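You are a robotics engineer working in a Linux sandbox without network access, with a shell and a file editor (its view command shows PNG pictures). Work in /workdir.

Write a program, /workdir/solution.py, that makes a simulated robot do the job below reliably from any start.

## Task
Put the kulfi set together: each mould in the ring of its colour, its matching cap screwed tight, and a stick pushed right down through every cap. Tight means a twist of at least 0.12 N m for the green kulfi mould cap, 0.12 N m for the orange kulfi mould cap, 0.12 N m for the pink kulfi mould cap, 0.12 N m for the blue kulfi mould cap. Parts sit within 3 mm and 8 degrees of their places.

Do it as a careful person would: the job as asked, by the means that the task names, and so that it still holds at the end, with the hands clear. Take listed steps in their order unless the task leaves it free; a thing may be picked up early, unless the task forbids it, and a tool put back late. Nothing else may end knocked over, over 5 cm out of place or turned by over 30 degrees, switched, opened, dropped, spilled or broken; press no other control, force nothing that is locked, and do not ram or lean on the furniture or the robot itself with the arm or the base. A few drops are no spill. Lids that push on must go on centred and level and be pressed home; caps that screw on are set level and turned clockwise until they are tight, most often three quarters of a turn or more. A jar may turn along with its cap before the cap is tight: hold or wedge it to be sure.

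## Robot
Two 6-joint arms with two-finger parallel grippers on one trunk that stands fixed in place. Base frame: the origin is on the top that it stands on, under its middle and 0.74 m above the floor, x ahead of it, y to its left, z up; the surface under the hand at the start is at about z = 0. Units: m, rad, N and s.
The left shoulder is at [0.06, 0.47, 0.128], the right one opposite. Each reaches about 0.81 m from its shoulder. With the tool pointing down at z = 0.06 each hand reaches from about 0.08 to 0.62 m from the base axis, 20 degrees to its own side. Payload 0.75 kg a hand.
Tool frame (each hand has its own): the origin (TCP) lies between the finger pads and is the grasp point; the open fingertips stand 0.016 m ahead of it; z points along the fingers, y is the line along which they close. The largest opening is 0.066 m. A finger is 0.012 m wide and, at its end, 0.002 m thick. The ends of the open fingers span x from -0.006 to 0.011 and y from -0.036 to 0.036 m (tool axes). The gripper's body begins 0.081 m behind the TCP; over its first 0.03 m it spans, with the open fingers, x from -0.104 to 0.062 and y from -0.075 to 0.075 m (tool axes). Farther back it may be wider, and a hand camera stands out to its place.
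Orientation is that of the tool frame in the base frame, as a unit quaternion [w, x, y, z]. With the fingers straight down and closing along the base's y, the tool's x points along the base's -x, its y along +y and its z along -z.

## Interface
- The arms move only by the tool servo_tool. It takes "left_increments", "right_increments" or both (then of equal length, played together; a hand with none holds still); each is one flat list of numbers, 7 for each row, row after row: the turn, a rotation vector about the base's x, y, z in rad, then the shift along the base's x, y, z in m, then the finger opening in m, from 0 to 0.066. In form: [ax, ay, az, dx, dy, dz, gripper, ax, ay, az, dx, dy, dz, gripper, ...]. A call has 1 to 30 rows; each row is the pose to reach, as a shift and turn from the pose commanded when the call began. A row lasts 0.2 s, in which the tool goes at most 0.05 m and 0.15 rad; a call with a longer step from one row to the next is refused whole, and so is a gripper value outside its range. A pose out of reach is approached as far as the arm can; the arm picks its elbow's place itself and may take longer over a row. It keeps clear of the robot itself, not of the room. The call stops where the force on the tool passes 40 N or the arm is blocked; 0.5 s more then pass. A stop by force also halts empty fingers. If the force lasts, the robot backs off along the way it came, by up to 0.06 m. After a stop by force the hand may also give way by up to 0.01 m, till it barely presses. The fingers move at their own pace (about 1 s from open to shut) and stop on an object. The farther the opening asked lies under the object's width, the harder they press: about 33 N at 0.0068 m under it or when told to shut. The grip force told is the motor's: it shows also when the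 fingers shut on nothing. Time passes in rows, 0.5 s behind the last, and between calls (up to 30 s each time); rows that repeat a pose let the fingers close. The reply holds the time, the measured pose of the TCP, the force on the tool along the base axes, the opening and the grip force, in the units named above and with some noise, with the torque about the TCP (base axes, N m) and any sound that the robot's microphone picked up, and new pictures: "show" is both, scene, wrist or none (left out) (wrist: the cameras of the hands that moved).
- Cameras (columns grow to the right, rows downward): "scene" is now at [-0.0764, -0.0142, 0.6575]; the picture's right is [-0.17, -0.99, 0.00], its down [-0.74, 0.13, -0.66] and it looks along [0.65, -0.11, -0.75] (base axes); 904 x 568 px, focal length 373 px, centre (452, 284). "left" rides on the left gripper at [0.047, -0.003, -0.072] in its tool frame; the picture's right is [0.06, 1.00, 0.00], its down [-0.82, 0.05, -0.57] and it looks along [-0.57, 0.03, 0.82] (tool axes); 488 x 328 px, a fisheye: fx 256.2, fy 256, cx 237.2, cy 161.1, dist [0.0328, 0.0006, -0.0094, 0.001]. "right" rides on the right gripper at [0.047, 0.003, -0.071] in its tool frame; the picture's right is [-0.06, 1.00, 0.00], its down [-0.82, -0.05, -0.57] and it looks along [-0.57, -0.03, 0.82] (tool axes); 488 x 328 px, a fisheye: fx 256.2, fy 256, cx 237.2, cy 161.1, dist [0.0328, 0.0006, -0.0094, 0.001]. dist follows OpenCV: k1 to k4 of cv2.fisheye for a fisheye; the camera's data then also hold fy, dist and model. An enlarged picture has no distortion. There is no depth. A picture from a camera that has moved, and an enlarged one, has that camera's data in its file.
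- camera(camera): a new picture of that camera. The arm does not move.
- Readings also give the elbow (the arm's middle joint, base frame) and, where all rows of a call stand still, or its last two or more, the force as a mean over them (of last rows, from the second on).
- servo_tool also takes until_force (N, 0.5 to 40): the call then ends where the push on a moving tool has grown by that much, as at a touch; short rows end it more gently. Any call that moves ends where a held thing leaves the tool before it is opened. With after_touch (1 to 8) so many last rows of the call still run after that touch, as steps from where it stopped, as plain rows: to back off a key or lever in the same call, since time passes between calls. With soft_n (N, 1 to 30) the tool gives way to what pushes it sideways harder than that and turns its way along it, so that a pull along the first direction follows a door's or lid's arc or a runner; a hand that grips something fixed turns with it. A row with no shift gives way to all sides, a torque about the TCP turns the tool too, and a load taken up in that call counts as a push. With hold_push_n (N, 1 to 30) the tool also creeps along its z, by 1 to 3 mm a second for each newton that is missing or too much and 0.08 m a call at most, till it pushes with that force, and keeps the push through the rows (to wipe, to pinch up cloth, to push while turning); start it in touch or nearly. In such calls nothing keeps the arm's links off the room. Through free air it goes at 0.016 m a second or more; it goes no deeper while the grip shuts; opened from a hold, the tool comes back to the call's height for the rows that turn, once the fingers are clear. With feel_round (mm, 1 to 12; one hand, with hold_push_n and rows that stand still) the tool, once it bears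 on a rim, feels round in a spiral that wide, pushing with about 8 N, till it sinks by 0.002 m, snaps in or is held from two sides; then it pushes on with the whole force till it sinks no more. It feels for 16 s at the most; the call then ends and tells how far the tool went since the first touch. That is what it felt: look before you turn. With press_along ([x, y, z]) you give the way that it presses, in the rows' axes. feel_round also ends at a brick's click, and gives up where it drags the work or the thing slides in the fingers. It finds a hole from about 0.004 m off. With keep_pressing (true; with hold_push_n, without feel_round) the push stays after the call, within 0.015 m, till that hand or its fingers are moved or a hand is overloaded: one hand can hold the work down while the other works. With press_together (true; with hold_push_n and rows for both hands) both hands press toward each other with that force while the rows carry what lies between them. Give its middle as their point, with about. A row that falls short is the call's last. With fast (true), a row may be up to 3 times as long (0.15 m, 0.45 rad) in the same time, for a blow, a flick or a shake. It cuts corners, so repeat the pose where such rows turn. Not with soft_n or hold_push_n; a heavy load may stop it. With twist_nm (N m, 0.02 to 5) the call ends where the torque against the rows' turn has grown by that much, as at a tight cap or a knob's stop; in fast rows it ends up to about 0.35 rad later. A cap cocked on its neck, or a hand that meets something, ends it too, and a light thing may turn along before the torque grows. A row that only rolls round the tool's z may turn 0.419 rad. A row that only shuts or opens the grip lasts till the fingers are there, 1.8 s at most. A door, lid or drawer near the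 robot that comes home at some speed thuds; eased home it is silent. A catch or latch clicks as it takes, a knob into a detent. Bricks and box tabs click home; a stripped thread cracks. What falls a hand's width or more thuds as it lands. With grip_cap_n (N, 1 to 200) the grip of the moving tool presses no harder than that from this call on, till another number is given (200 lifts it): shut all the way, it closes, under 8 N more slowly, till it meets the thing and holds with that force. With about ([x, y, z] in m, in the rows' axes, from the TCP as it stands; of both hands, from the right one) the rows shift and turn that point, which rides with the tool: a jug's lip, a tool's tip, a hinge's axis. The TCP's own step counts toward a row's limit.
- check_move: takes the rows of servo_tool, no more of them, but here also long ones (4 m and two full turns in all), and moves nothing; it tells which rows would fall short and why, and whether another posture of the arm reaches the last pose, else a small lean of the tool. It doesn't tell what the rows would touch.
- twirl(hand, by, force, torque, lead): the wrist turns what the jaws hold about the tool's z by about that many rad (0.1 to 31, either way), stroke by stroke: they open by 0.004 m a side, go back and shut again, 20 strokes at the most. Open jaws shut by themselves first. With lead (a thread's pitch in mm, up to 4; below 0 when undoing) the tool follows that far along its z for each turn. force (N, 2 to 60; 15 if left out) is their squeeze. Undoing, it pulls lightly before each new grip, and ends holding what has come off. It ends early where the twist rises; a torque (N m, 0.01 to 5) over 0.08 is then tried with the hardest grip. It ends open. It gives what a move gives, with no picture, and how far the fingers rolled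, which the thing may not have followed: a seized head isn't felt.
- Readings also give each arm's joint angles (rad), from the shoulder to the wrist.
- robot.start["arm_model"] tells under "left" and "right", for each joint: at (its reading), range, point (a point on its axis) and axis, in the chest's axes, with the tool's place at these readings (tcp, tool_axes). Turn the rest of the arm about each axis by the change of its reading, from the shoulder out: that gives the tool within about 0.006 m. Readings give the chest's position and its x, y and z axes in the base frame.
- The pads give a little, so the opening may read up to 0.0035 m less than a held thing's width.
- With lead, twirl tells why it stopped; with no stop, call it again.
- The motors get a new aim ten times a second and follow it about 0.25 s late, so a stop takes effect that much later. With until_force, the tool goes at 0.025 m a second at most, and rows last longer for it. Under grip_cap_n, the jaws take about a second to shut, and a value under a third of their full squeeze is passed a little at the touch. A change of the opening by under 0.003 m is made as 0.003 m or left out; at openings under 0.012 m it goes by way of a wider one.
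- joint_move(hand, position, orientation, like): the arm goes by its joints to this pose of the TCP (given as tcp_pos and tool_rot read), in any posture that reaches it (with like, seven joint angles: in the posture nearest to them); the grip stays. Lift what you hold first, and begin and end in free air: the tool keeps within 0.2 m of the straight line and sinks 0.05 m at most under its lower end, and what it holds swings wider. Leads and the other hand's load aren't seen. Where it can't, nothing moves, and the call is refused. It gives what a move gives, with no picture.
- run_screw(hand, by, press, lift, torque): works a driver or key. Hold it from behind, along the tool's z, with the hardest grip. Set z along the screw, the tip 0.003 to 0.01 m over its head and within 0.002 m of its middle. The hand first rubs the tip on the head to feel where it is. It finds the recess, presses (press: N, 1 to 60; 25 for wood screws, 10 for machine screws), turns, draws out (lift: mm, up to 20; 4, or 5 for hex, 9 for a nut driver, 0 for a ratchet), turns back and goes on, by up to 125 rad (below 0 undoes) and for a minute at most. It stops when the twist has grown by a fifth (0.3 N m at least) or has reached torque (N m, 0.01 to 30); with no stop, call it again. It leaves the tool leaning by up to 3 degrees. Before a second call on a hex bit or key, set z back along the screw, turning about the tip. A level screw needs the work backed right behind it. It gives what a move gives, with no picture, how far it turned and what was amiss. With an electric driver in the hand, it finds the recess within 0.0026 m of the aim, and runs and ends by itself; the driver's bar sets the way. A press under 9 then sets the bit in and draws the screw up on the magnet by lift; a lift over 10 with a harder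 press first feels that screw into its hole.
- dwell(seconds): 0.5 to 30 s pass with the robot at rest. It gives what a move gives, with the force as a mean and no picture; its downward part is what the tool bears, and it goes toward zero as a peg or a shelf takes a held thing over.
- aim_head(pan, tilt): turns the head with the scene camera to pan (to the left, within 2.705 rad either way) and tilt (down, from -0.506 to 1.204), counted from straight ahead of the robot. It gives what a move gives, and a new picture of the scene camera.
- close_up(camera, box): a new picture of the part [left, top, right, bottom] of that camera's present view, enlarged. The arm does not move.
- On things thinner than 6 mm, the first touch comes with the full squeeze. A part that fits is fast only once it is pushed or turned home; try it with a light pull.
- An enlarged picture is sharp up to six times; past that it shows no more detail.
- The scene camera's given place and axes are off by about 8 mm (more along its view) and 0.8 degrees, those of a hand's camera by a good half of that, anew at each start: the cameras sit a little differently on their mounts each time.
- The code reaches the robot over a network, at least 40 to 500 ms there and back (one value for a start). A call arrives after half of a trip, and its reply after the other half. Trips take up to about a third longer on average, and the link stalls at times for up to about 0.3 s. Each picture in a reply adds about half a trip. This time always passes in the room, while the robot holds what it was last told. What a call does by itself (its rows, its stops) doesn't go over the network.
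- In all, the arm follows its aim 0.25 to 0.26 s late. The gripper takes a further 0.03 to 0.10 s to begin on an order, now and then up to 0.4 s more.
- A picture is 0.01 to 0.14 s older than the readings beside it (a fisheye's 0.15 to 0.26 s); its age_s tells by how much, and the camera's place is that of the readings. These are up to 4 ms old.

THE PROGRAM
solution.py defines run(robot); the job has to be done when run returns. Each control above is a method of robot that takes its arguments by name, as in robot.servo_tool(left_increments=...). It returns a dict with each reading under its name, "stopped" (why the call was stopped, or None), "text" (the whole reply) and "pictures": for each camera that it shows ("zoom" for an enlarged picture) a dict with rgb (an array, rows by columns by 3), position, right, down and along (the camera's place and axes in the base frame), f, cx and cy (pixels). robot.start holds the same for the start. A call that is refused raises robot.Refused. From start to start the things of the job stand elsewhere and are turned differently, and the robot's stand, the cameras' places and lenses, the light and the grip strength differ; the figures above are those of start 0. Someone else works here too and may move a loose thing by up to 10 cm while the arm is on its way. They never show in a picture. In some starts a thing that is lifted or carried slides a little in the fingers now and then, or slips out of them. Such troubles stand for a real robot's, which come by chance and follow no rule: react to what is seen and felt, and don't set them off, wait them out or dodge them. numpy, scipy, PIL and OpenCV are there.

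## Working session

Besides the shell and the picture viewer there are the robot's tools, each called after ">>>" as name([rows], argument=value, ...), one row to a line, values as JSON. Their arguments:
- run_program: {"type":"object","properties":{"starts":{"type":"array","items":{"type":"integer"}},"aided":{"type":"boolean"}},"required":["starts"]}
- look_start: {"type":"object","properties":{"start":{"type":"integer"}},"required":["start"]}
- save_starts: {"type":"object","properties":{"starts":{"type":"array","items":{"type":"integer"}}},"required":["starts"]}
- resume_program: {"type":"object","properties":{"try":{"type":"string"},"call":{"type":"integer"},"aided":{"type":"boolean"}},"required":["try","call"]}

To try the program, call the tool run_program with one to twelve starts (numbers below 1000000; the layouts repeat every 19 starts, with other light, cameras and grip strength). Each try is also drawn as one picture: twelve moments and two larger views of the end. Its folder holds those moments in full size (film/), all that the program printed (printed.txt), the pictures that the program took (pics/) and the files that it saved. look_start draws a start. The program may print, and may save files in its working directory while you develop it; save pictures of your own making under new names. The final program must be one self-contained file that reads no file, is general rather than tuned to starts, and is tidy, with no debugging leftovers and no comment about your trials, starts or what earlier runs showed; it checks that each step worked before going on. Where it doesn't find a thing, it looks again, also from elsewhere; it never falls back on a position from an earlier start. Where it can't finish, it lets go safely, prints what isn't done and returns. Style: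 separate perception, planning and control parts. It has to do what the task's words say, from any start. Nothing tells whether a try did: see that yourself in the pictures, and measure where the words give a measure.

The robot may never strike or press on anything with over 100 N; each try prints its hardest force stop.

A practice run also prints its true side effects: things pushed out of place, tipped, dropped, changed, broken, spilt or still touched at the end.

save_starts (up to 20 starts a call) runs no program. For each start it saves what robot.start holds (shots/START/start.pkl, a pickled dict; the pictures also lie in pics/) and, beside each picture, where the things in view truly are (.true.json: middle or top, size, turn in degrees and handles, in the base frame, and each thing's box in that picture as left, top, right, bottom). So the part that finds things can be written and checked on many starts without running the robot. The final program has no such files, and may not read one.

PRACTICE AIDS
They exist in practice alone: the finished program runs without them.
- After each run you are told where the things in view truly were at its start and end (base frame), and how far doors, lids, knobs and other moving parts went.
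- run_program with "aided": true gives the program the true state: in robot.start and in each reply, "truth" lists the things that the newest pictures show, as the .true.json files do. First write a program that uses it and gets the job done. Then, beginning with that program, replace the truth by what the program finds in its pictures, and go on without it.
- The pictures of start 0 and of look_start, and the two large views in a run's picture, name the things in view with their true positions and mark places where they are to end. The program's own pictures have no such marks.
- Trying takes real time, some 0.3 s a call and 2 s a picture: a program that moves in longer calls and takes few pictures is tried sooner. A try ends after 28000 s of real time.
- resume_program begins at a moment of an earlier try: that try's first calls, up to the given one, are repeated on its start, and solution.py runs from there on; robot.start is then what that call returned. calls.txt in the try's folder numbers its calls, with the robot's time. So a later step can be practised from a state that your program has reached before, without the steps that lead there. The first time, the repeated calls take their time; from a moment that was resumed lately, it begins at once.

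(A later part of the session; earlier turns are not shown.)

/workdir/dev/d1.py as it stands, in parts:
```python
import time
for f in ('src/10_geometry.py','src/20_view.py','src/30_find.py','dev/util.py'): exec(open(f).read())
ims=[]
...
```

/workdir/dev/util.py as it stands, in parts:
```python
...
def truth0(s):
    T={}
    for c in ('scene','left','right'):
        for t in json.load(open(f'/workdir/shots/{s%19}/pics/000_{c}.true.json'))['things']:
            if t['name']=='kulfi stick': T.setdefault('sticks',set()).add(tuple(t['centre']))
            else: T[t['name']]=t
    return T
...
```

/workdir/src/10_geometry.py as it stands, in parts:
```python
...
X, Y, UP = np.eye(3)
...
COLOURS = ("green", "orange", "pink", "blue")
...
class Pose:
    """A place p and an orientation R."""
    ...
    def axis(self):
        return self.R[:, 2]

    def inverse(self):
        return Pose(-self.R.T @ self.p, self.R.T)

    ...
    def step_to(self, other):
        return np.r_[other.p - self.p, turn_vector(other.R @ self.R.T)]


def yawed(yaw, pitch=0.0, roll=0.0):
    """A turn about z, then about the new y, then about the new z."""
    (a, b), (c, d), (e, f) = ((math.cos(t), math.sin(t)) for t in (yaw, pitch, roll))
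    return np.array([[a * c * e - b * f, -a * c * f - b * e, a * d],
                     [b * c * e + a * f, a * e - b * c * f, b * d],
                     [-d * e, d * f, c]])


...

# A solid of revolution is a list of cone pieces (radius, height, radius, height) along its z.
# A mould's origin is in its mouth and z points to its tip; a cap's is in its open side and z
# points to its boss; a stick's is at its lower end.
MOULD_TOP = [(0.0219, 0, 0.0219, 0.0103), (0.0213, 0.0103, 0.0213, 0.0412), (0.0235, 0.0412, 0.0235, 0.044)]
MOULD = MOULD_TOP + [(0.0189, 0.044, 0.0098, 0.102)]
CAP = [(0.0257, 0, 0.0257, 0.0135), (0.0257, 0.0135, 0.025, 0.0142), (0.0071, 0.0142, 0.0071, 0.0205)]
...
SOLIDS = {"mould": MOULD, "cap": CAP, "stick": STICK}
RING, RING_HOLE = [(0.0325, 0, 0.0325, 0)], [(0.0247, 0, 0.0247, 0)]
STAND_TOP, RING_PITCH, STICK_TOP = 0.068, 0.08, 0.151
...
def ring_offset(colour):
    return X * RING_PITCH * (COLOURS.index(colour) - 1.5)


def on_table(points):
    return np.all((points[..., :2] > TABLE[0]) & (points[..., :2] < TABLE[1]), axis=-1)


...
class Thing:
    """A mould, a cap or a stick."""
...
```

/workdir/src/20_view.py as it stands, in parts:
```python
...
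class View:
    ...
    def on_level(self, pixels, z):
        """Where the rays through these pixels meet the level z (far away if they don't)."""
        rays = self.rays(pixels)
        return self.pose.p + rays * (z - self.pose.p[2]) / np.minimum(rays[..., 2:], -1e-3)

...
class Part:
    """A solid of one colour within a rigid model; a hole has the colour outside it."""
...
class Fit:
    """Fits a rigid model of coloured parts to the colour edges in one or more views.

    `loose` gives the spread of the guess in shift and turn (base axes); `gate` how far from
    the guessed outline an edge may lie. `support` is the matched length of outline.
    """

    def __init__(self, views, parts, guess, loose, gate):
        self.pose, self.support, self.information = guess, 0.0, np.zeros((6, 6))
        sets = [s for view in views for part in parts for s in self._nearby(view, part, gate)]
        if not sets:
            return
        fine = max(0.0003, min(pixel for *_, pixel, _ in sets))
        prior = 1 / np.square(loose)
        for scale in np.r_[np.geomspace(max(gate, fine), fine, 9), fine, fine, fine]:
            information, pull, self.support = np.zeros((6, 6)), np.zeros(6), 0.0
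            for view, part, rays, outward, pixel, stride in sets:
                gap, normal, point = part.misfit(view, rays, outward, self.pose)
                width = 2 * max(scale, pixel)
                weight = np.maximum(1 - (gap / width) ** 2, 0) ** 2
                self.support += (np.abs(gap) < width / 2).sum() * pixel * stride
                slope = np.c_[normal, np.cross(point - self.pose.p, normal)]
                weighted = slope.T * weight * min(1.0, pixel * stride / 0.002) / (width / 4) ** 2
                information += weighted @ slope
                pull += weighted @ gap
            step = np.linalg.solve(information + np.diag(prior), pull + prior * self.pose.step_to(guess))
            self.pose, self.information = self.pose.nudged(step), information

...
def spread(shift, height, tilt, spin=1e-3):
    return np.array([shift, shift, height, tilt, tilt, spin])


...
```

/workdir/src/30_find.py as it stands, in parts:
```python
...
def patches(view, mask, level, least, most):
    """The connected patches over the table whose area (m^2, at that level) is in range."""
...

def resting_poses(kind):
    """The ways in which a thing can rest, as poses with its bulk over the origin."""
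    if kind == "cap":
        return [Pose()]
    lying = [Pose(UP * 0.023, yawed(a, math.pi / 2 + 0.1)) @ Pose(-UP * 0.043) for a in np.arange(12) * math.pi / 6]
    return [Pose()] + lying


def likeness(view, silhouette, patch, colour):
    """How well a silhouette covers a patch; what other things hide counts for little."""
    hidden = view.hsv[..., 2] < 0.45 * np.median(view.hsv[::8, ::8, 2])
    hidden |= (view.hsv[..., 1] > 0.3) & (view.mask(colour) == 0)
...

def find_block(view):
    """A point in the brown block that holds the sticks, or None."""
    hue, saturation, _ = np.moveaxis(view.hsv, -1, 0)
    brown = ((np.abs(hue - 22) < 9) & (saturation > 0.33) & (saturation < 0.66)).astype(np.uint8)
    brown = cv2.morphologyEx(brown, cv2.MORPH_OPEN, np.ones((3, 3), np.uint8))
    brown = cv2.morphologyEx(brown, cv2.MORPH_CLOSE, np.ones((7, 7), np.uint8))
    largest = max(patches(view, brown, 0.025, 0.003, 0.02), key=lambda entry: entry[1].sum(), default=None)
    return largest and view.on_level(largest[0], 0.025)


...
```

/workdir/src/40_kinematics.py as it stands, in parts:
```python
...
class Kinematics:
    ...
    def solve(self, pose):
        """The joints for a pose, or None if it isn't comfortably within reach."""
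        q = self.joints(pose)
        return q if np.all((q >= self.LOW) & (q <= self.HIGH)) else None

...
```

```bash
cd /workdir; cat src/50_plans.py src/60_control.py src/70_job.py dev/hook.py dev/e8.py dev/util.py mk.sh
```

```text
# ======================================================================================
# Planning: where to look, grasp, hand over and put down
# ======================================================================================


def plan_calibration(kinematics, world):
    """Joint poses, varied in lean and roll, from which the hand's camera sees the rings."""
    rings = sorted((world.ring(c) for c in COLOURS), key=kinematics.distance)
    target, obstacles, poses = (rings[0] + 2 * rings[1]) / 3, world.obstacles(), []
    for roll, least_lean in ((-2.7, 0), (-1.4, 0.7), (0, 0), (1.4, 0.5), (2.7, 0.3)):
        for lean, distance in itertools.product(np.arange(least_lean, 1.2, 0.1), (0.13, 0.16, 0.19, 0.22)):
            q = kinematics.solve(kinematics.facing(target, lean, roll) @ Pose([0.01, 0, -distance]))
            if q is not None and obstacles.clearance(arm_balls(kinematics, q, hand_balls(OPEN))) > 0.04:
                poses.append(q)
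                break
    return poses


# ======================================================================================
# Control: the arms and the cameras
# ======================================================================================


class Arm:
    """One arm, driven in joint space with its calibration and its friction allowed for.

    The motors' aim has to lead the joints by their sag plus their friction in the direction of
    motion, so the aim is kept track of and the lead is set anew for every move.
    """

    SAG = np.array([0, -0.011, -0.011, 0, -0.002, 0])
    FRICTION = np.array([0.004, 0.011, 0.013, 0.005, 0.005, 0.007])
    STIFFNESS = np.array([43, 200, 165, 10, 37, 10])

    def __init__(self, rig, name):
        self.rig, self.name = rig, name
        self.kinematics = Kinematics(1 if name == "left" else -1)
        self.signs = np.array([-1, 1, 1, -1, 1, -1]) if name == "left" else np.ones(6)
        self.offsets = np.zeros(6)
        start = rig.reply
        model = start["arm_model"][name]
        tool = Pose(np.add(model["tcp"], start["chest position"]), squared_up(model["tool_axes"]))
        self.stated_mount = self.mount = tool.inverse() @ stated_pose(start["pictures"][name])
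        self.opening, self.load, self.aim_known = OPEN, None, False
        self.take_readings(start)
        self.aim = self.kinematics.joints(self.reading) + self.SAG

    def take_readings(self, reply):
        self.encoders = np.delete(reply[self.name + "_joint angles"], 2) * self.signs
        self.reading = Pose(reply[self.name + "_tcp_pos"], self.kinematics.pose(self.encoders).R)
        self.gap = reply[self.name + "_finger_gap"]
        self.force = np.array(reply[self.name + "_force"])
        self.torque = np.array(reply[self.name + "_wrist_torque"])

    @property
    def pose(self):
        """Where the tool truly is."""
        fk = self.kinematics.pose
        return fk(self.encoders + self.offsets) @ fk(self.encoders).inverse() @ self.reading

    @property
    def joints(self):
        return self.kinematics.joints(self.pose)

    @property
    def balls(self):
        return hand_balls(self.gap, self.load)

    def aim_along(self, aims, pace=1.0, **options):
        """Send the motors' aim through these joint readings, at a share of full speed."""
        fk, rows, last = self.kinematics.pose, [], self.aim
        for aim in aims:
            probes = [fk(q) for q in np.linspace(last, aim, 9)]
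            steps = np.array([a.step_to(b) for a, b in zip(probes, probes[1:])]).reshape(-1, 2, 3)
            count = 8 * (np.linalg.norm(steps, axis=2) / (0.042, 0.135)).max() / pace
            rows += list(np.linspace(last, aim, 2 + int(count))[1:])
            last = aim
        for first in range(0, len(rows), 30):
            origin, flat = fk(self.aim), []
            for self.aim in rows[first:first + 30]:
                step = origin.step_to(fk(self.aim))
                flat += [*step[3:], *step[:3], self.opening]
            reply = self.rig.call("servo_tool", **{self.name + "_increments": [float(v) for v in flat]}, **options)
            if reply["stopped"] or "out of reach" in reply["text"]:
                self.aim, self.aim_known = self.kinematics.joints(self.reading) + self.SAG, False
                raise Setback(f"the {self.name} arm was stopped: {reply['stopped'] or 'out of reach'}")

    def glide(self, waypoints, pace=1.0, most=1.3):
        """Move through joint waypoints; the lead is at most so many times the friction."""
        last = self.joints
        lead, aims = self.aim + self.offsets - last, []
        for q in waypoints:
            way = np.sign(q - last) * (np.abs(q - last) > 0.0008)
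            held = np.clip(way * (lead - self.SAG), 0.7 * self.FRICTION, most * self.FRICTION)
            lead, last = np.where(way == 0, lead, self.SAG + way * held), q
            aims.append(q - self.offsets + lead)
        self.aim_along(aims, pace)

    def fix_aim(self):
        """Make the motors' aim known again by naming it outright (in free air only)."""
        if not self.aim_known:
            aim = self.kinematics.pose(self.aim)
            x, y, z, w = Rotation.from_matrix(aim.R).as_quat()
            self.rig.call("joint_move", hand=self.name, position=aim.p.tolist(), orientation=[w, x, y, z],
                          like=np.insert(self.aim * self.signs, 2, 0).tolist())
            self.aim_known = True

    def travel(self, goal, obstacles):
        """Go to a joint goal over the obstacles, slowing down at the end."""
        *corners, before, _ = [self.joints] + plan_route(self.kinematics, obstacles, self.joints, goal, self.balls)
        if np.allclose(before, goal):
            before = corners.pop()
        reach = max(np.abs(goal - before).max(), 0.12)
        self.glide(corners[1:] + [before] + [goal + (before - goal) * left / reach for left in (0.1, 0.04, 0.01, 0)])
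        self.fix_aim()

    def line(self, goal, step=0.012):
        """Move the tool along a straight line."""
        start = self.pose
        way = start.step_to(goal)
        count = 2 + int(max(length(way[:3]) / step, length(way[3:]) / 0.08))
        shares = np.r_[np.arange(1, count) / count, 1 - 0.3 / count, 1]
        self.glide([self.kinematics.joints(start.nudged(way * share)) for share in shares])

    def settle(self, goal, tolerance=0.0015, tries=4):
        for _ in range(tries):
            error = self.pose.step_to(goal)
            if length(error[:3]) < tolerance and length(error[3:]) < 8 * tolerance:
                break
            self.glide([self.kinematics.joints(goal)], most=2.5)
        return length(self.pose.p - goal.p)

    def trim(self, point, target, tolerance=0.0005, tries=7):
        """Bring a point that rides with the tool over a target, by the wrist alone."""
        for _ in range(tries):
            error = (target - self.pose @ point)[:2]
            if length(error) < tolerance:
                break
            q = self.joints
            step = np.linalg.solve(self.kinematics.jacobian(q, point)[:2, 3:5], error)
            q[3:5] += np.clip(step, -0.03, 0.03)
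            self.glide([q], most=3)
        return length((target - self.pose @ point)[:2])

    def grip(self, opening, force=None):
        self.opening = opening
        self.aim_along([self.aim] * 2, **({"grip_cap_n": force} if force else {}))


class Rig:
    """The robot's two arms and three cameras."""

    def __init__(self, robot):
        self.robot, self.reply = robot, robot.start
        self.arms = {name: Arm(self, name) for name in ("left", "right")}
        self.lenses = dict(robot.start["pictures"])
        self.casts = {name: colour_cast(picture) for name, picture in self.lenses.items()}
        self.scene_mount = Pose()

    def call(self, name, **arguments):
        try:
            reply = getattr(self.robot, name)(**arguments)
        except self.robot.Refused as refusal:
            raise Setback(f"{name} was refused: {refusal}") from None
        if "left_tcp_pos" in reply:
            for arm in self.arms.values():
                arm.take_readings(reply)
        return reply

    def other(self, arm):
        return self.arms["left" if arm.name == "right" else "right"]

    def aim_head(self, pan, tilt):
        self.lenses["scene"] = self.call("aim_head", pan=pan, tilt=tilt)["pictures"]["scene"]

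    def camera_pose(self, camera):
        if camera == "scene":
            return stated_pose(self.lenses[camera]) @ self.scene_mount
        return self.arms[camera].pose @ self.arms[camera].mount

    def look(self, camera, points=None):
        """A new view; with points, one that is enlarged to just take them in."""
        if points is None:
            picture = self.call("camera", camera=camera)["pictures"][camera]
        else:
            box = View(self.lenses[camera], self.camera_pose(camera)).box_around(points)
            picture = self.call("close_up", camera=camera, box=box)["pictures"]["zoom"]
        if camera != "scene":
            self.arms[camera].reading = stated_pose(picture) @ self.arms[camera].stated_mount.inverse()
        return View(picture, self.camera_pose(camera), self.casts[camera])


# ======================================================================================
# The job
# ======================================================================================


class Job:
    def __init__(self, robot):
        self.rig, self.world = Rig(robot), World()
        self.arms = list(self.rig.arms.values())

    def park(self, arm):
        arm.travel(arm.kinematics.rest(), self.world.obstacles(table=True))

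    def prepare(self):
        for arm in self.arms:
            tucked = arm.kinematics.rest()
            tucked[0] = arm.joints[0]
            arm.glide([tucked])
            self.park(arm)
        self.rig.aim_head(-0.08, 0.97)
        view = self.rig.look("scene")
        self.world.stand = find_stand(view)
        self.survey(view)
        self.world.leaflet = find_leaflet(view, self.world.stand)
        self.calibrate()
        view = self.rig.look("scene")
        self.survey(view)
        self.world.leaflet = find_leaflet(view, self.world.stand)

    def stand_points(self):
        return self.world.stand @ np.array(list(itertools.product((-0.17, 0.17), (-0.05, 0.05), (-0.03, 0.1))))

    def survey(self, view):
        world = self.world
        world.loose = []
        for colour in COLOURS:
            known = [(RING, Pose(world.ring(colour)))]
            known += [(thing.solid, thing.pose) for thing in world.fitted.values() if thing.colour == colour]
            world.loose += find_loose(view, colour, known).values()
        block = find_block(view)
        if block is not None:
            sticks = find_standing_sticks(view, block)
            world.loose += sticks
            if len(sticks) == len(COLOURS):
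                feet = np.array([stick.pose.p * LEVEL for stick in sticks])
                row = np.linalg.svd(feet - feet.mean(0))[2][0]
                world.block = Pose(feet.mean(0), yawed(math.atan2(row[1], row[0])))

    def calibrate(self):
        rig, world, hands = self.rig, self.world, {}

        def sight(camera, view, joints=None):
            rough = Fit([view], stand_parts(), world.stand, spread(0.015, 0.008, 0.03, 0.1), 0.03)
            fit = Fit([view], stand_parts(), rough.pose, spread(0.02, 0.02, 0.1, 0.1), 0.005)
            return [Sighting(camera, view, fit, joints)] if fit.support > 0.4 else []

        sightings = sight("scene", rig.look("scene", self.stand_points()))
        for arm in self.arms:
            views = []
            for q in plan_calibration(arm.kinematics, world):
                arm.travel(q, world.obstacles(table=True))
                rig.call("dwell", seconds=0.5)
                views.append(rig.look(arm.name))
                sightings += sight(arm.name, views[-1], arm.kinematics.joints(arm.reading))
            self.park(arm)
            hands[arm.name] = arm.kinematics, arm.stated_mount, views[0].rays(find_fingertips(views)) @ views[0].pose.R
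        world.stand, rig.scene_mount, found = calibrate(sightings, world.stand, stated_pose(rig.lenses["scene"]), hands)
        for arm in self.arms:
            arm.offsets, arm.mount = found[arm.name]


# ---- dev instrumentation (not part of the final program) ----
import pickle, time
np.set_printoptions(suppress=True,linewidth=220,precision=4)
LOG=[]; TRUTH={}
_call=Rig.call
def _logged(self,name,**k):
    r=_call(self,name,**k)
    LOG.append((name,k,{a:b for a,b in r.items() if a!='pictures'},list(r.get('pictures',{}))))
    for t in r.get('truth') or []:
        if t['name']!='kulfi stick': TRUTH[t['name']]=t
    if r.get('truth'): TRUTH['sticks']=[t for t in r['truth'] if t['name']=='kulfi stick']
    extra=[l for l in r['text'].split('\n') if not l.startswith(('time_s','left_','right_','chest','head pan','left joints','right joints')) and 'times; it has' not in l]
    if extra and extra!=['taken'] and name!='check_move': print('   #',len(LOG),name,extra)
    return r
Rig.call=_logged
def mm(v): return (np.asarray(v)*1e3).round(1)
def deg(v): return np.degrees(v).round(1)
def say(*a): print(f'#{len(LOG)}',*a)
def tname(t): return f'{t.colour} kulfi mould'+(' cap' if t.kind=='cap' else '')
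def tmid(t): return t.pose@(UP*{'mould':0.051,'cap':0.0102,'stick':0.0725}[t.kind])
def terr(t):
    if t.kind=='stick': T=min(TRUTH.get('sticks',[]),key=lambda s:length(s['centre']-tmid(t)),default=None)
    else: T=TRUTH.get(tname(t))
    return T and (mm(tmid(t)-T['centre']).tolist(),'tilt',float(deg(angle(t.pose.axis,UP*np.sign(t.pose.axis[2])))),T['tilt'])
def save(): pickle.dump(LOG,open('log.pkl','wb'))
def run(robot):
    j=Job(robot); t=time.time(); j.prepare(); say('prepared',time.time()-t)
    say('stand',j.world.stand.p,deg(turn_vector(j.world.stand.R)),TRUTH['kulfi stand'],'scene',mm(j.rig.scene_mount.p),deg(turn_vector(j.rig.scene_mount.R)))
    for th in j.world.loose: say(th,terr(th))
    for a in j.arms:
        say(a.name,deg(a.offsets),mm(a.stated_mount.step_to(a.mount)),'lead',mm(a.aim-a.kinematics.joints(a.reading)))
    a=j.arms[1]; K=a.kinematics
    def ok(q):
        st=K.pose(a.aim).step_to(K.pose(q)); r=robot.check_move(right_increments=[float(v) for v in (*st[3:],*st[:3],0.066)]); return r['text']
    if TRUTH['kulfi stand']['centre'][0]<0.26:
      for q3 in (0.25,0.3,0.36,0.42): print(q3,ok(np.array([0.3,0.8,q3,0,1.5,0]))[:200])
      for q6 in (1.6,2.2,2.6,2.9): print(q6,[(q5,ok(np.array([0.3,0.2,1.0,0,q5,q6]))[:60]) for q5 in (1.7,1.85,2.0,2.12)])
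    for a in j.arms:
        K=a.kinematics
        for c,roll in zip(sorted(COLOURS,key=lambda c:K.distance(j.world.ring(c)))[:2],(-2.7,0.3)):
            tgt=j.world.ring(c)+UP*0.07; goal=K.leaned(K.facing(tgt,0,roll),tgt); top=K.leaned(goal+UP*0.05,tgt+UP*0.05)
            e=lambda g:(mm(a.pose.step_to(g)).tolist())
            a.travel(K.joints(top),j.world.obstacles(table=True)); say(c,K.distance(tgt).__round__(3),'travel',e(top),'lead',mm(a.aim-K.joints(a.reading)))
            a.line(goal); say('line',e(goal),'lead',mm(a.aim-K.joints(a.reading)))
            for i in range(3): a.settle(goal,0.0005,1); say(' settle',e(goal))
            pt=UP*0.019; T=goal@pt+[0.0015,-0.0015,0]
            for i in range(4): r=a.trim(pt,T,0.0002,1); say(' trim',mm(T-a.pose@pt))
            q=a.joints; q[1]+=0.008/K.distance(tgt); a.glide([q]); say(' sink',mm(T-a.pose@pt)); j.rig.call('dwell',seconds=2); say(' dwell',mm(T-a.pose@pt))
            p0=a.pose@pt
            for i in range(3): a.aim_along([a.aim+np.eye(6)[5]*0.8]); say(' roll',mm(p0-a.pose@pt),a.torque)
            v=j.rig.look(a.name); F=Fit([v],stand_parts(),j.world.stand,spread(0.02,0.02,0.1,0.1),0.006); say(' stand seen off',mm(F.pose@ring_offset(c)-j.world.ring(c)),deg(j.world.stand.step_to(F.pose)[3:]),round(F.support,2))
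            a.line(K.leaned(a.pose+UP*0.04,tgt))
        j.park(a)
    save()
import json, pickle, glob, os, sys, re
from PIL import Image
np.set_printoptions(suppress=True,linewidth=200,precision=4)
def load(path):
    path=re.sub(r'\.(png|json)$','',path)
    d=json.load(open(path+'.json')); d['rgb']=np.array(Image.open(path+'.png').convert('RGB')); return d
def q2R(q): return Rotation.from_quat([q[1],q[2],q[3],q[0]]).as_matrix()
def truth0(s):
    T={}
    for c in ('scene','left','right'):
        for t in json.load(open(f'/workdir/shots/{s%19}/pics/000_{c}.true.json'))['things']:
            if t['name']=='kulfi stick': T.setdefault('sticks',set()).add(tuple(t['centre']))
            else: T[t['name']]=t
    return T
def overlay(view,items,edges=(),zoom=1):
    im=np.ascontiguousarray(np.clip(view.rgb*255,0,255).astype(np.uint8))
    im=cv2.resize(im,None,fx=zoom,fy=zoom,interpolation=cv2.INTER_CUBIC)
    for solid,pose in items:
        m=np.zeros(im.shape[:2],np.uint8)
        for piece in solid:
            px=(np.clip(view.project(pose@rim_points([piece],60)),-2000,3000)+0.5)*zoom-0.5
            cv2.fillConvexPoly(m,cv2.convexHull(np.int32(px*8)),1,shift=3)
        cv2.drawContours(im,cv2.findContours(m,cv2.RETR_LIST,cv2.CHAIN_APPROX_NONE)[0],-1,(255,255,0),1)
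    for c in edges:
        px=np.int32((view.project(view.pose.p+view.edges(c)[0])+0.5)*zoom); px=px[(px>=0).all(1)&(px<im.shape[1::-1]).all(1)]
        im[px[:,1],px[:,0]]=(0,255,255)
    return im
def sheet(ims,cols,out='/workdir/v/a.png',scale=1):
    h=max(i.shape[0] for i in ims); w=max(i.shape[1] for i in ims); rows=-(-len(ims)//cols)
    W=np.zeros((h*rows,w*cols,3),np.uint8)
    for k,i in enumerate(ims): W[k//cols*h:k//cols*h+i.shape[0],k%cols*w:k%cols*w+i.shape[1]]=i
    if scale!=1: W=cv2.resize(W,None,fx=scale,fy=scale,interpolation=cv2.INTER_AREA)
    Image.fromarray(W).save(out)
#!/bin/bash
# usage: mk.sh [dev files...]  -> solution.py
cd /workdir; cat src/*.py "$@" > solution.py; python -m py_compile solution.py && wc -l solution.py
```

View /workdir/start0/pics/000_scene.png

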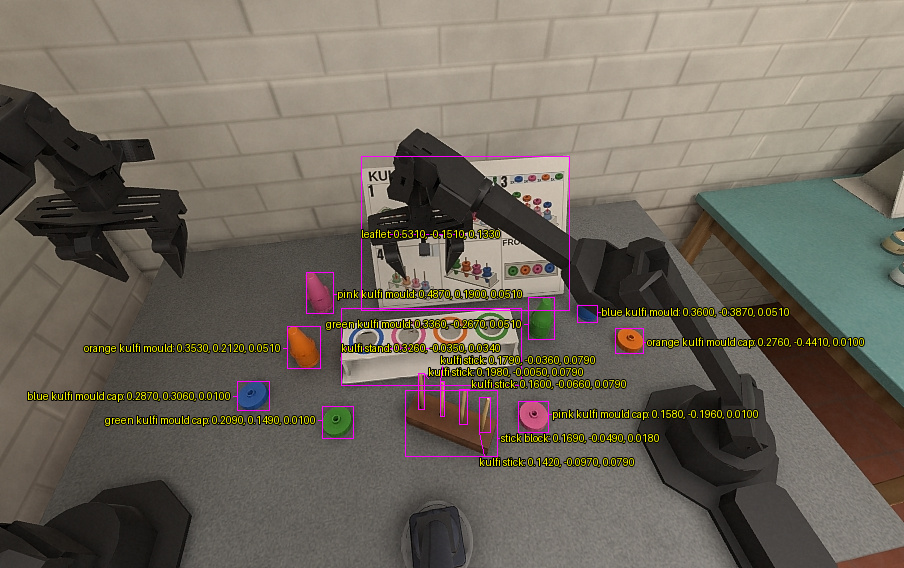

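```bash
cd /workdir; cat > dev/f1.py <<'E'
exec(open('/workdir/src/10_geometry.py').read()); exec(open('/workdir/dev/util.py').read())
SH={'L':np.array([0.06,0.47]),'R':np.array([0.06,-0.47])}
def d(p): return {k:round(float(np.linalg.norm(np.array(p[:2])-v)),2) for k,v in SH.items()}
for s in range(19):
    T=truth0(s); st=T['kulfi stand']; P=Pose(st['centre'],yawed(math.radians(st['yaw'])))
    out=f"{s} stand {st['centre'][:2]} {st['yaw']:.0f} "
    if 'leaflet' in T: out+=f"leaf {T['leaflet']['centre'][:2]} {T['leaflet']['yaw']:.0f} "
    if 'stick block' in T: out+=f"block {T['stick block']['centre'][:2]} {T['stick block']['yaw']:.0f} {list(d(T['stick block']['centre']).values())}"
    print(out)
    row=''
    for c in COLOURS:
        r=d(P@ring_offset(c)); m=T.get(f'{c} kulfi mould'); k=T.get(f'{c} kulfi mould cap')
        f=lambda t:'?' if t is None else '%.2f/%.2f'%tuple(d(t['centre']).values())+('' if t['tilt'] in (0,180) else '!')
        row+=f"  {c[0]}: r{r['L']:.2f}/{r['R']:.2f} m{f(m)} c{f(k)}"
    print(row)
E
python dev/f1.py
```

```text
0 stand [0.326, -0.035] 87 leaf [0.531, -0.151] -94 block [0.169, -0.049] -121 [0.53, 0.43]
  g: r0.68/0.41 m0.79/0.34 c0.35/0.64  o: r0.61/0.48 m0.39/0.74 c0.94/0.22  p: r0.54/0.55 m0.51/0.79 c0.67/0.29  b: r0.47/0.62 m0.91/0.31 c0.28/0.81
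1 stand [0.311, 0.002] 73 leaf [0.542, 0.007] -93 block [0.144, -0.079] -101 [0.56, 0.4]
  g: r0.62/0.42 m0.75/0.32 c0.27/0.69  o: r0.56/0.50 m0.38/0.79 c0.83/0.27  p: r0.50/0.57 m0.26/0.84 c0.68/0.27  b: r0.45/0.65 m0.84/0.35 c0.19/0.75
2 stand [0.371, -0.021] -96 
  g: r0.49/0.65 m0.80/0.43 c0.33/0.82  o: r0.55/0.58 m0.45/0.83 c0.80/0.23  p: r0.61/0.51 m0.38/0.92 c0.85/0.31  b: r0.68/0.44 m0.92/0.49 c0.23/0.85
3 stand [0.371, -0.03] -96 leaf [0.598, -0.026] -90 block [0.238, -0.075] -102 [0.57, 0.43]
  g: r0.50/0.65 m0.90/0.49 c0.38/0.59  o: r0.56/0.57 m0.45/0.76 c0.86/0.18  p: r0.62/0.50 m0.44/0.86 c0.82/0.31  b: r0.69/0.44 m0.89/0.27 c0.21/0.88
4 stand [0.392, -0.071] -74 leaf [0.648, 0.018] -85 block [0.196, -0.031] -74 [0.52, 0.46]
  g: r0.52/0.59 m0.89/0.45 c0.33/0.63  o: r0.60/0.54 m0.42/0.72 c1.00/0.28  p: r0.67/0.50 m0.41/0.88 c0.87/0.20  b: r0.75/0.46 m0.88/0.37 c0.24/0.83
5 stand [0.296, 0.008] -98 
  g: r0.43/0.65 m0.75/0.37 c0.26/0.69  o: r0.49/0.57 m0.36/0.80 c0.88/0.24  p: r0.55/0.50 m0.26/0.87 c0.74/0.24  b: r0.62/0.42 m0.87/0.36 c0.27/0.76
6 stand [0.38, -0.125] 66 leaf [0.614, -0.1] -90 block [0.177, -0.083] -93 [0.57, 0.4]
  g: r0.76/0.36 m0.87/0.32 c0.37/0.60  o: r0.70/0.43 m0.44/0.70 c0.93/0.14  p: r0.65/0.51 m0.41/0.80 c0.69/0.26  b: r0.61/0.59 m0.99/0.29 c0.36/0.67
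7 stand [0.349, -0.055] -91 leaf [0.599, -0.051] -88 block [0.219, -0.097] -84 [0.59, 0.41]
  g: r0.50/0.61 m0.83/0.42 c0.41/0.74  o: r0.56/0.54 m0.48/0.79 c0.90/0.25  p: r0.63/0.47 m0.39/0.88 c0.75/0.25  b: r0.71/0.41 m0.93/0.50 c0.23/0.84
8 stand [0.429, -0.084] -108 leaf [0.657, -0.099] -90 block [0.234, -0.03] -117 [0.53, 0.47]
  g: r0.60/0.64 m0.86/0.30 c0.37/0.60  o: r0.64/0.57 m0.44/0.70 c0.94/0.24  p: r0.69/0.50 m0.43/0.80 c0.66/0.34  b: r0.75/0.43 m0.96/0.33 c0.22/0.75
9 stand [0.344, -0.114] -97 leaf [0.573, -0.233] -98 block [0.215, -0.2] -91 [0.69, 0.31]
  g: r0.55/0.56 m0.85/0.30 c0.33/0.62  o: r0.62/0.49 m0.47/0.72 c0.97/0.25  p: r0.68/0.42 m0.38/0.82 c0.70/0.24  b: r0.75/0.36 m0.94/0.35 c0.36/0.73
10 stand [0.295, -0.119] -89 leaf [0.6, 0.004] -92 block [0.186, -0.082] -92 [0.57, 0.41]
  g: r0.52/0.53 m0.84/0.42 c0.35/0.61  o: r0.60/0.46 m0.46/0.72 c0.94/0.15  p: r0.67/0.39 m0.36/0.80 c0.78/0.20  b: r0.75/0.33 m0.93/0.36 c0.23/0.73
11 stand [0.346, -0.108] -99 leaf [0.567, -0.138] -92 block [0.157, -0.073] -94 [0.55, 0.41]
  g: r0.55/0.57 m0.87/0.35 c0.41/0.63  o: r0.61/0.50 m0.50/0.71 c0.94/0.19  p: r0.68/0.43 m0.42/0.76 c0.81/0.21  b: r0.75/0.36 m0.97/0.33 c0.23/0.81
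12 stand [0.25, 0.0] -90 
  g: r0.40/0.62 m0.78/0.32 c0.31/0.63  o: r0.47/0.54 m0.34/0.78 c0.84/0.20  p: r0.54/0.47 m0.23/0.88 c0.70/0.26  b: r0.62/0.40 m0.83/0.41 c0.28/0.68
13 stand [0.339, -0.061] -76 leaf [0.58, -0.057] -86 block [0.162, -0.042] -103 [0.52, 0.44]
  g: r0.48/0.58 m0.81/0.34 c0.31/0.64  o: r0.56/0.52 m0.46/0.73 c1.03/0.26  p: r0.64/0.47 m0.39/0.85 c0.74/0.21  b: r0.72/0.42 m0.94/0.41 c0.26/0.77
14 stand [0.386, -0.109] -98 leaf [0.61, -0.085] -90 block [0.21, -0.027] -78 [0.52, 0.47]
  g: r0.57/0.59 m0.89/0.40 c0.36/0.63  o: r0.63/0.52 m0.42/0.64 c1.00/0.26  p: r0.70/0.45 m0.33/0.77 c0.72/0.25  b: r0.76/0.39 m0.99/0.37 c0.26/0.77
15 stand [0.297, -0.092] -90 leaf [0.479, -0.025] -88 block [0.129, -0.154] -95 [0.63, 0.32]
  g: r0.50/0.55 m0.84/0.40 c0.46/0.49  o: r0.57/0.48 m0.41/0.69 c1.01/0.19  p: r0.65/0.41 m0.40/0.78 c0.82/0.15  b: r0.72/0.35 m0.86/0.29 c0.24/0.71
16 stand [0.362, -0.053] -93 leaf [0.579, -0.101] -81 block [0.217, -0.106] -108 [0.6, 0.4]
  g: r0.51/0.62 m0.83/0.37 c0.36/0.65  o: r0.57/0.55 m0.52/0.79 c0.98/0.33  p: r0.64/0.48 m0.40/0.88 c0.84/0.15  b: r0.71/0.42 m0.94/0.41 c0.25/0.73
17 stand [0.377, -0.054] -100 leaf [0.625, -0.102] -80 block [0.223, -0.08] -92 [0.57, 0.42]
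  g: r0.53/0.63 m0.83/0.38 c0.32/0.71  o: r0.58/0.56 m0.47/0.79 c0.85/0.16  p: r0.64/0.49 m0.40/0.85 c0.70/0.31  b: r0.71/0.42 m0.93/0.39 c0.31/0.80
18 stand [0.276, -0.062] -93 leaf [0.553, -0.016] -91 block [0.142, -0.044] -107 [0.52, 0.43]
  g: r0.47/0.57 m0.81/0.32 c0.38/0.57  o: r0.54/0.50 m0.41/0.70 c0.80/0.25  p: r0.61/0.43 m0.34/0.83 c0.66/0.29  b: r0.68/0.36 m0.94/0.39 c0.24/0.74
```

```bash
cd /workdir; python - <<'E'
import re
p='src/10_geometry.py'; s=open(p).read()
a=s.index('# A solid of revolution'); b=s.index('CAP = [')
s=s[:a]+'''# A solid of revolution is a list of cone pieces (radius, height, radius, height) along its z.
# Each part's origin is at its lower end, and its z points up, as it sits in the finished set.
MOULD = [(0.0098, 0, 0.0189, 0.058), (0.0235, 0.058, 0.0235, 0.0608), (0.0213, 0.0608, 0.0213, 0.0917),
         (0.0219, 0.0917, 0.0219, 0.102)]
'''+s[b:]
s=s.replace('''RING, RING_HOLE =''','''BULK = {"mould": 0.059, "cap": 0.008, "stick": 0.0725}
HOME_HEIGHT = {"mould": 0.010, "cap": 0.101, "stick": 0.012}
RING, RING_HOLE =''')
a=s.index('    @property\n    def upward')
s=s[:a]+'''    @property
    def middle(self):
        return self.pose @ (UP * BULK[self.kind])

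    @property
    def lying(self):
        return abs(self.pose.axis[2]) < 0.6

    def at(self, pose):
        return Thing(self.kind, self.colour, pose)
'''
open(p,'w').write(s)

p='src/20_view.py'; s=open(p).read()
s=s.replace('''    `loose` gives the spread of the guess in shift and turn (base axes); `gate` how far from
    the guessed outline an edge may lie. `support` is the matched length of outline.
    """

    def __init__(self, views, parts, guess, loose, gate):''','''    `loose` gives the spread of the guess in shift and turn along `axes`; `gate` how far from
    the guessed outline an edge may lie. `support` is the matched length of outline.
    """

    def __init__(self, views, parts, guess, loose, gate, axes=np.eye(3)):''')
s=s.replace('''        prior = 1 / np.square(loose)
''','''        both = np.kron(np.eye(2), axes)
        prior = both / np.square(loose) @ both.T
''')
s=s.replace("np.linalg.solve(information + np.diag(prior), pull + prior * self.pose.step_to(guess))","np.linalg.solve(information + prior, pull + prior @ self.pose.step_to(guess))")
open(p,'w').write(s)

p='src/30_find.py'; s=open(p).read()
a=s.index('def resting_poses'); b=s.index('def find_block')
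s=s[:a]+'''def hidden(view, colour):
    """Where the robot or a thing of another colour is in the way."""
    dark = view.hsv[..., 2] < 0.45 * np.median(view.hsv[::8, ::8, 2])
    return (dark | (view.hsv[..., 1] > 0.3)) & (view.mask(colour) == 0)


def likeness(view, thing, patch):
    """How well a thing's silhouette matches a patch; what other things hide counts for little."""
    silhouette = view.silhouette(thing.solid, thing.pose) > 0
    missing = silhouette & ~patch
    excused = 0.6 * np.count_nonzero(missing & hidden(view, thing.colour))
    return np.count_nonzero(patch & silhouette) / (np.count_nonzero(patch | silhouette) - excused)


def refit(views, thing, loose, gate, pivot=None, axes=np.eye(3)):
    """The thing as it is seen near where it is expected, and the length of outline matched."""
    pivot = Pose(UP * (BULK[thing.kind] if pivot is None else pivot))
    fit = Fit(views, [Part(thing.colour, thing.solid, pivot.inverse())], thing.pose @ pivot, loose, gate, axes)
    return thing.at(fit.pose @ pivot.inverse()), fit.support


def confirm(views, thing, loose, gate, pivot=None, axes=np.eye(3)):
    """The pose in which a thing is seen near where it is expected, or None if it isn't there."""
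    seen, support = refit(views, thing, loose, gate, pivot, axes)
    view = views[0]
    silhouette = view.silhouette(seen.solid, seen.pose) > 0
    shown = np.count_nonzero(silhouette & (view.mask(thing.colour) > 0))
    visible = np.count_nonzero(silhouette & ~hidden(view, thing.colour))
    return seen.pose if support > 0.04 and shown > 0.7 * visible else None


def resting_spread(thing):
    """How a thing that rests on the table may differ from a guess."""
    if thing.lying:
        return spread(0.015, 0.001, 0.04, 0.3)
    return spread(0.015, 0.001, 0.02 if thing.kind == "stick" else 0.004)


def find_loose(view, colour, known):
    """The mould and the cap of a colour that lie on the table, by kind.

    `known` lists (solid, pose) of what else has this colour.
    """
    mask = view.mask(colour)
    for solid, pose in known:
        mask = mask & (1 - cv2.dilate(view.silhouette(solid, pose), np.ones((5, 5), np.uint8)))
    found = {}
    for middle, patch in patches(view, mask, 0.02, 6e-4, 8e-3):
        readings = []
        for kind in ("mould", "cap"):
            rests = [Thing(kind, colour, pose) for pose in resting_poses(kind)]
            usual, *others = [r.at(r.pose + (view.on_level(middle, r.middle[2]) - r.middle)) for r in rests]
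            for guess in [usual] + sorted(others, key=lambda other: -likeness(view, other, patch))[:2]:
                thing = refit([view], guess, resting_spread(guess), 0.012)[0]
                readings.append((likeness(view, thing, patch) - 0.04 * (guess is not usual), thing))
        score, thing = max(readings, key=lambda entry: entry[0])
        if score > max(0.62, found.get(thing.kind, (0,))[0]):
            found[thing.kind] = score, thing
    return {kind: thing for kind, (_, thing) in found.items()}


'''+s[b:]
open(p,'w').write(s)

p='src/10_geometry.py'; s=open(p).read()
s=s.replace('''def on_table(points):''','''def resting_poses(kind):
    """The ways in which a part can rest on the table, the usual one first."""
    if kind == "cap":
        return [Pose(), Pose(UP * 0.0205, yawed(0, math.pi))]
    height, slope = {"mould": (0.0235, 0.1), "stick": (0.003, 0)}[kind]
    lying = [Pose(UP * height, yawed(yaw, math.pi / 2 - slope)) @ Pose(-UP * BULK[kind])
             for yaw in np.arange(12) * math.pi / 6]
    return lying if kind == "stick" else [Pose(UP * 0.102, yawed(0, math.pi))] + lying


def on_table(points):''')
open(p,'w').write(s)
E
cat dev/d1.py; ls runs/014_start12 runs/014_start12/pics | head -60; ls runs/00[4-9]*/ runs/01[0-2]*/ | head -80
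```

```text
import time
for f in ('src/10_geometry.py','src/20_view.py','src/30_find.py','dev/util.py'): exec(open(f).read())
ims=[]
for s in range(19):
    fs=sorted(glob.glob(f'runs/013_start{s}/pics/*scene.png'))
    pic=load(fs[-1] if fs else f'shots/{s}/pics/000_scene'); v=View(pic,stated_pose(pic),colour_cast(pic)); T=truth0(s); t=time.time()
    S=find_stand(v); out=[s,bool(fs)]
    if S is None: print(s,'no stand'); continue
    S0=Pose([*T['kulfi stand']['centre'][:2],0.068],yawed(np.radians(T['kulfi stand']['yaw'])))
    F=Fit([v],stand_parts(),S,spread(0.02,0.02,0.015,0.1),0.004); v=View(pic,S0@F.pose.inverse()@v.pose,colour_cast(pic)); S=S0
    out.append(round(F.support,2)); items=[]
    for c in COLOURS:
        r=find_loose(v,c,[(RING,S@Pose(ring_offset(c)))])
        for k in ('mould','cap'):
            n=f'{c} kulfi mould'+(' cap' if k=='cap' else '')
            out.append('--' if k not in r else ('L' if abs(r[k].pose.axis[2])<0.5 else '')+str(round(length(r[k].pose.p[:2]-T[n]['centre'][:2])*1e3)))
            if k in r: items.append((r[k].solid,r[k].pose))
    B=find_block(v); out.append(None if B is None else 'blk%d'%(length(B[:2]-np.mean(list(T['sticks']),0)[:2])*1e3))
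    if B is not None:
        st=find_standing_sticks(v,B); out.append([round(min(length((x.pose@(UP*0.0725))[:2]-np.array(p)[:2]) for p in T['sticks'])*1e3) for x in st]); items+=[(x.solid,x.pose) for x in st]
    L=find_leaflet(v,S); out.append(L and (L.p[:2].round(3),round(np.degrees(turn_vector(L.R)[2])))); out.append('leaflet' in T and (T['leaflet']['centre'][:2],T['leaflet']['yaw']+90))
    print(*out,round(time.time()-t,1))
    if fs: ims.append(overlay(v,items))
sheet(ims[:4],2)
runs/014_start12:
calls.txt
film
film.png
log.pkl
pics
printed.txt
solution.py

runs/014_start12/pics:
000_left.json
000_left.png
000_right.json
000_right.png
000_scene.json
000_scene.png
008_scene.json
008_scene.png
009_scene.json
009_scene.png
010_zoom.json
010_zoom.png
015_left.json
015_left.png
019_left.json
019_left.png
023_left.json
023_left.png
027_left.json
027_left.png
031_left.json
031_left.png
039_right.json
039_right.png
043_right.json
043_right.png
047_right.json
047_right.png
051_right.json
051_right.png
055_right.json
055_right.png
058_scene.json
058_scene.png
097_left.json
097_left.png
113_left.json
113_left.png
134_right.json
134_right.png
152_right.json
152_right.png
runs/004_start5/:
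calls.txt
film
film.png
log.pkl
pics
printed.txt
solution.py

runs/005_start5/:
calls.txt
film
film.png
pics
printed.txt
solution.py

runs/006_start5/:
calls.txt
film
film.png
log.pkl
pics
printed.txt
solution.py

runs/007_start5/:
calls.txt
film
film.png
log.pkl
pics
printed.txt
solution.py

runs/008_start5/:
calls.txt
film
film.png
log.pkl
pics
printed.txt
solution.py

runs/009_start5/:
calls.txt
film
film.png
log.pkl
pics
printed.txt
solution.py

runs/010_start5/:
calls.txt
film
film.png
log.pkl
pics
printed.txt
solution.py

runs/011_start5/:
calls.txt
film
film.png
log.pkl
pics
printed.txt
solution.py

runs/012_start5/:
calls.txt
film
film.png
log.pkl
pics
printed.txt
solution.py
```

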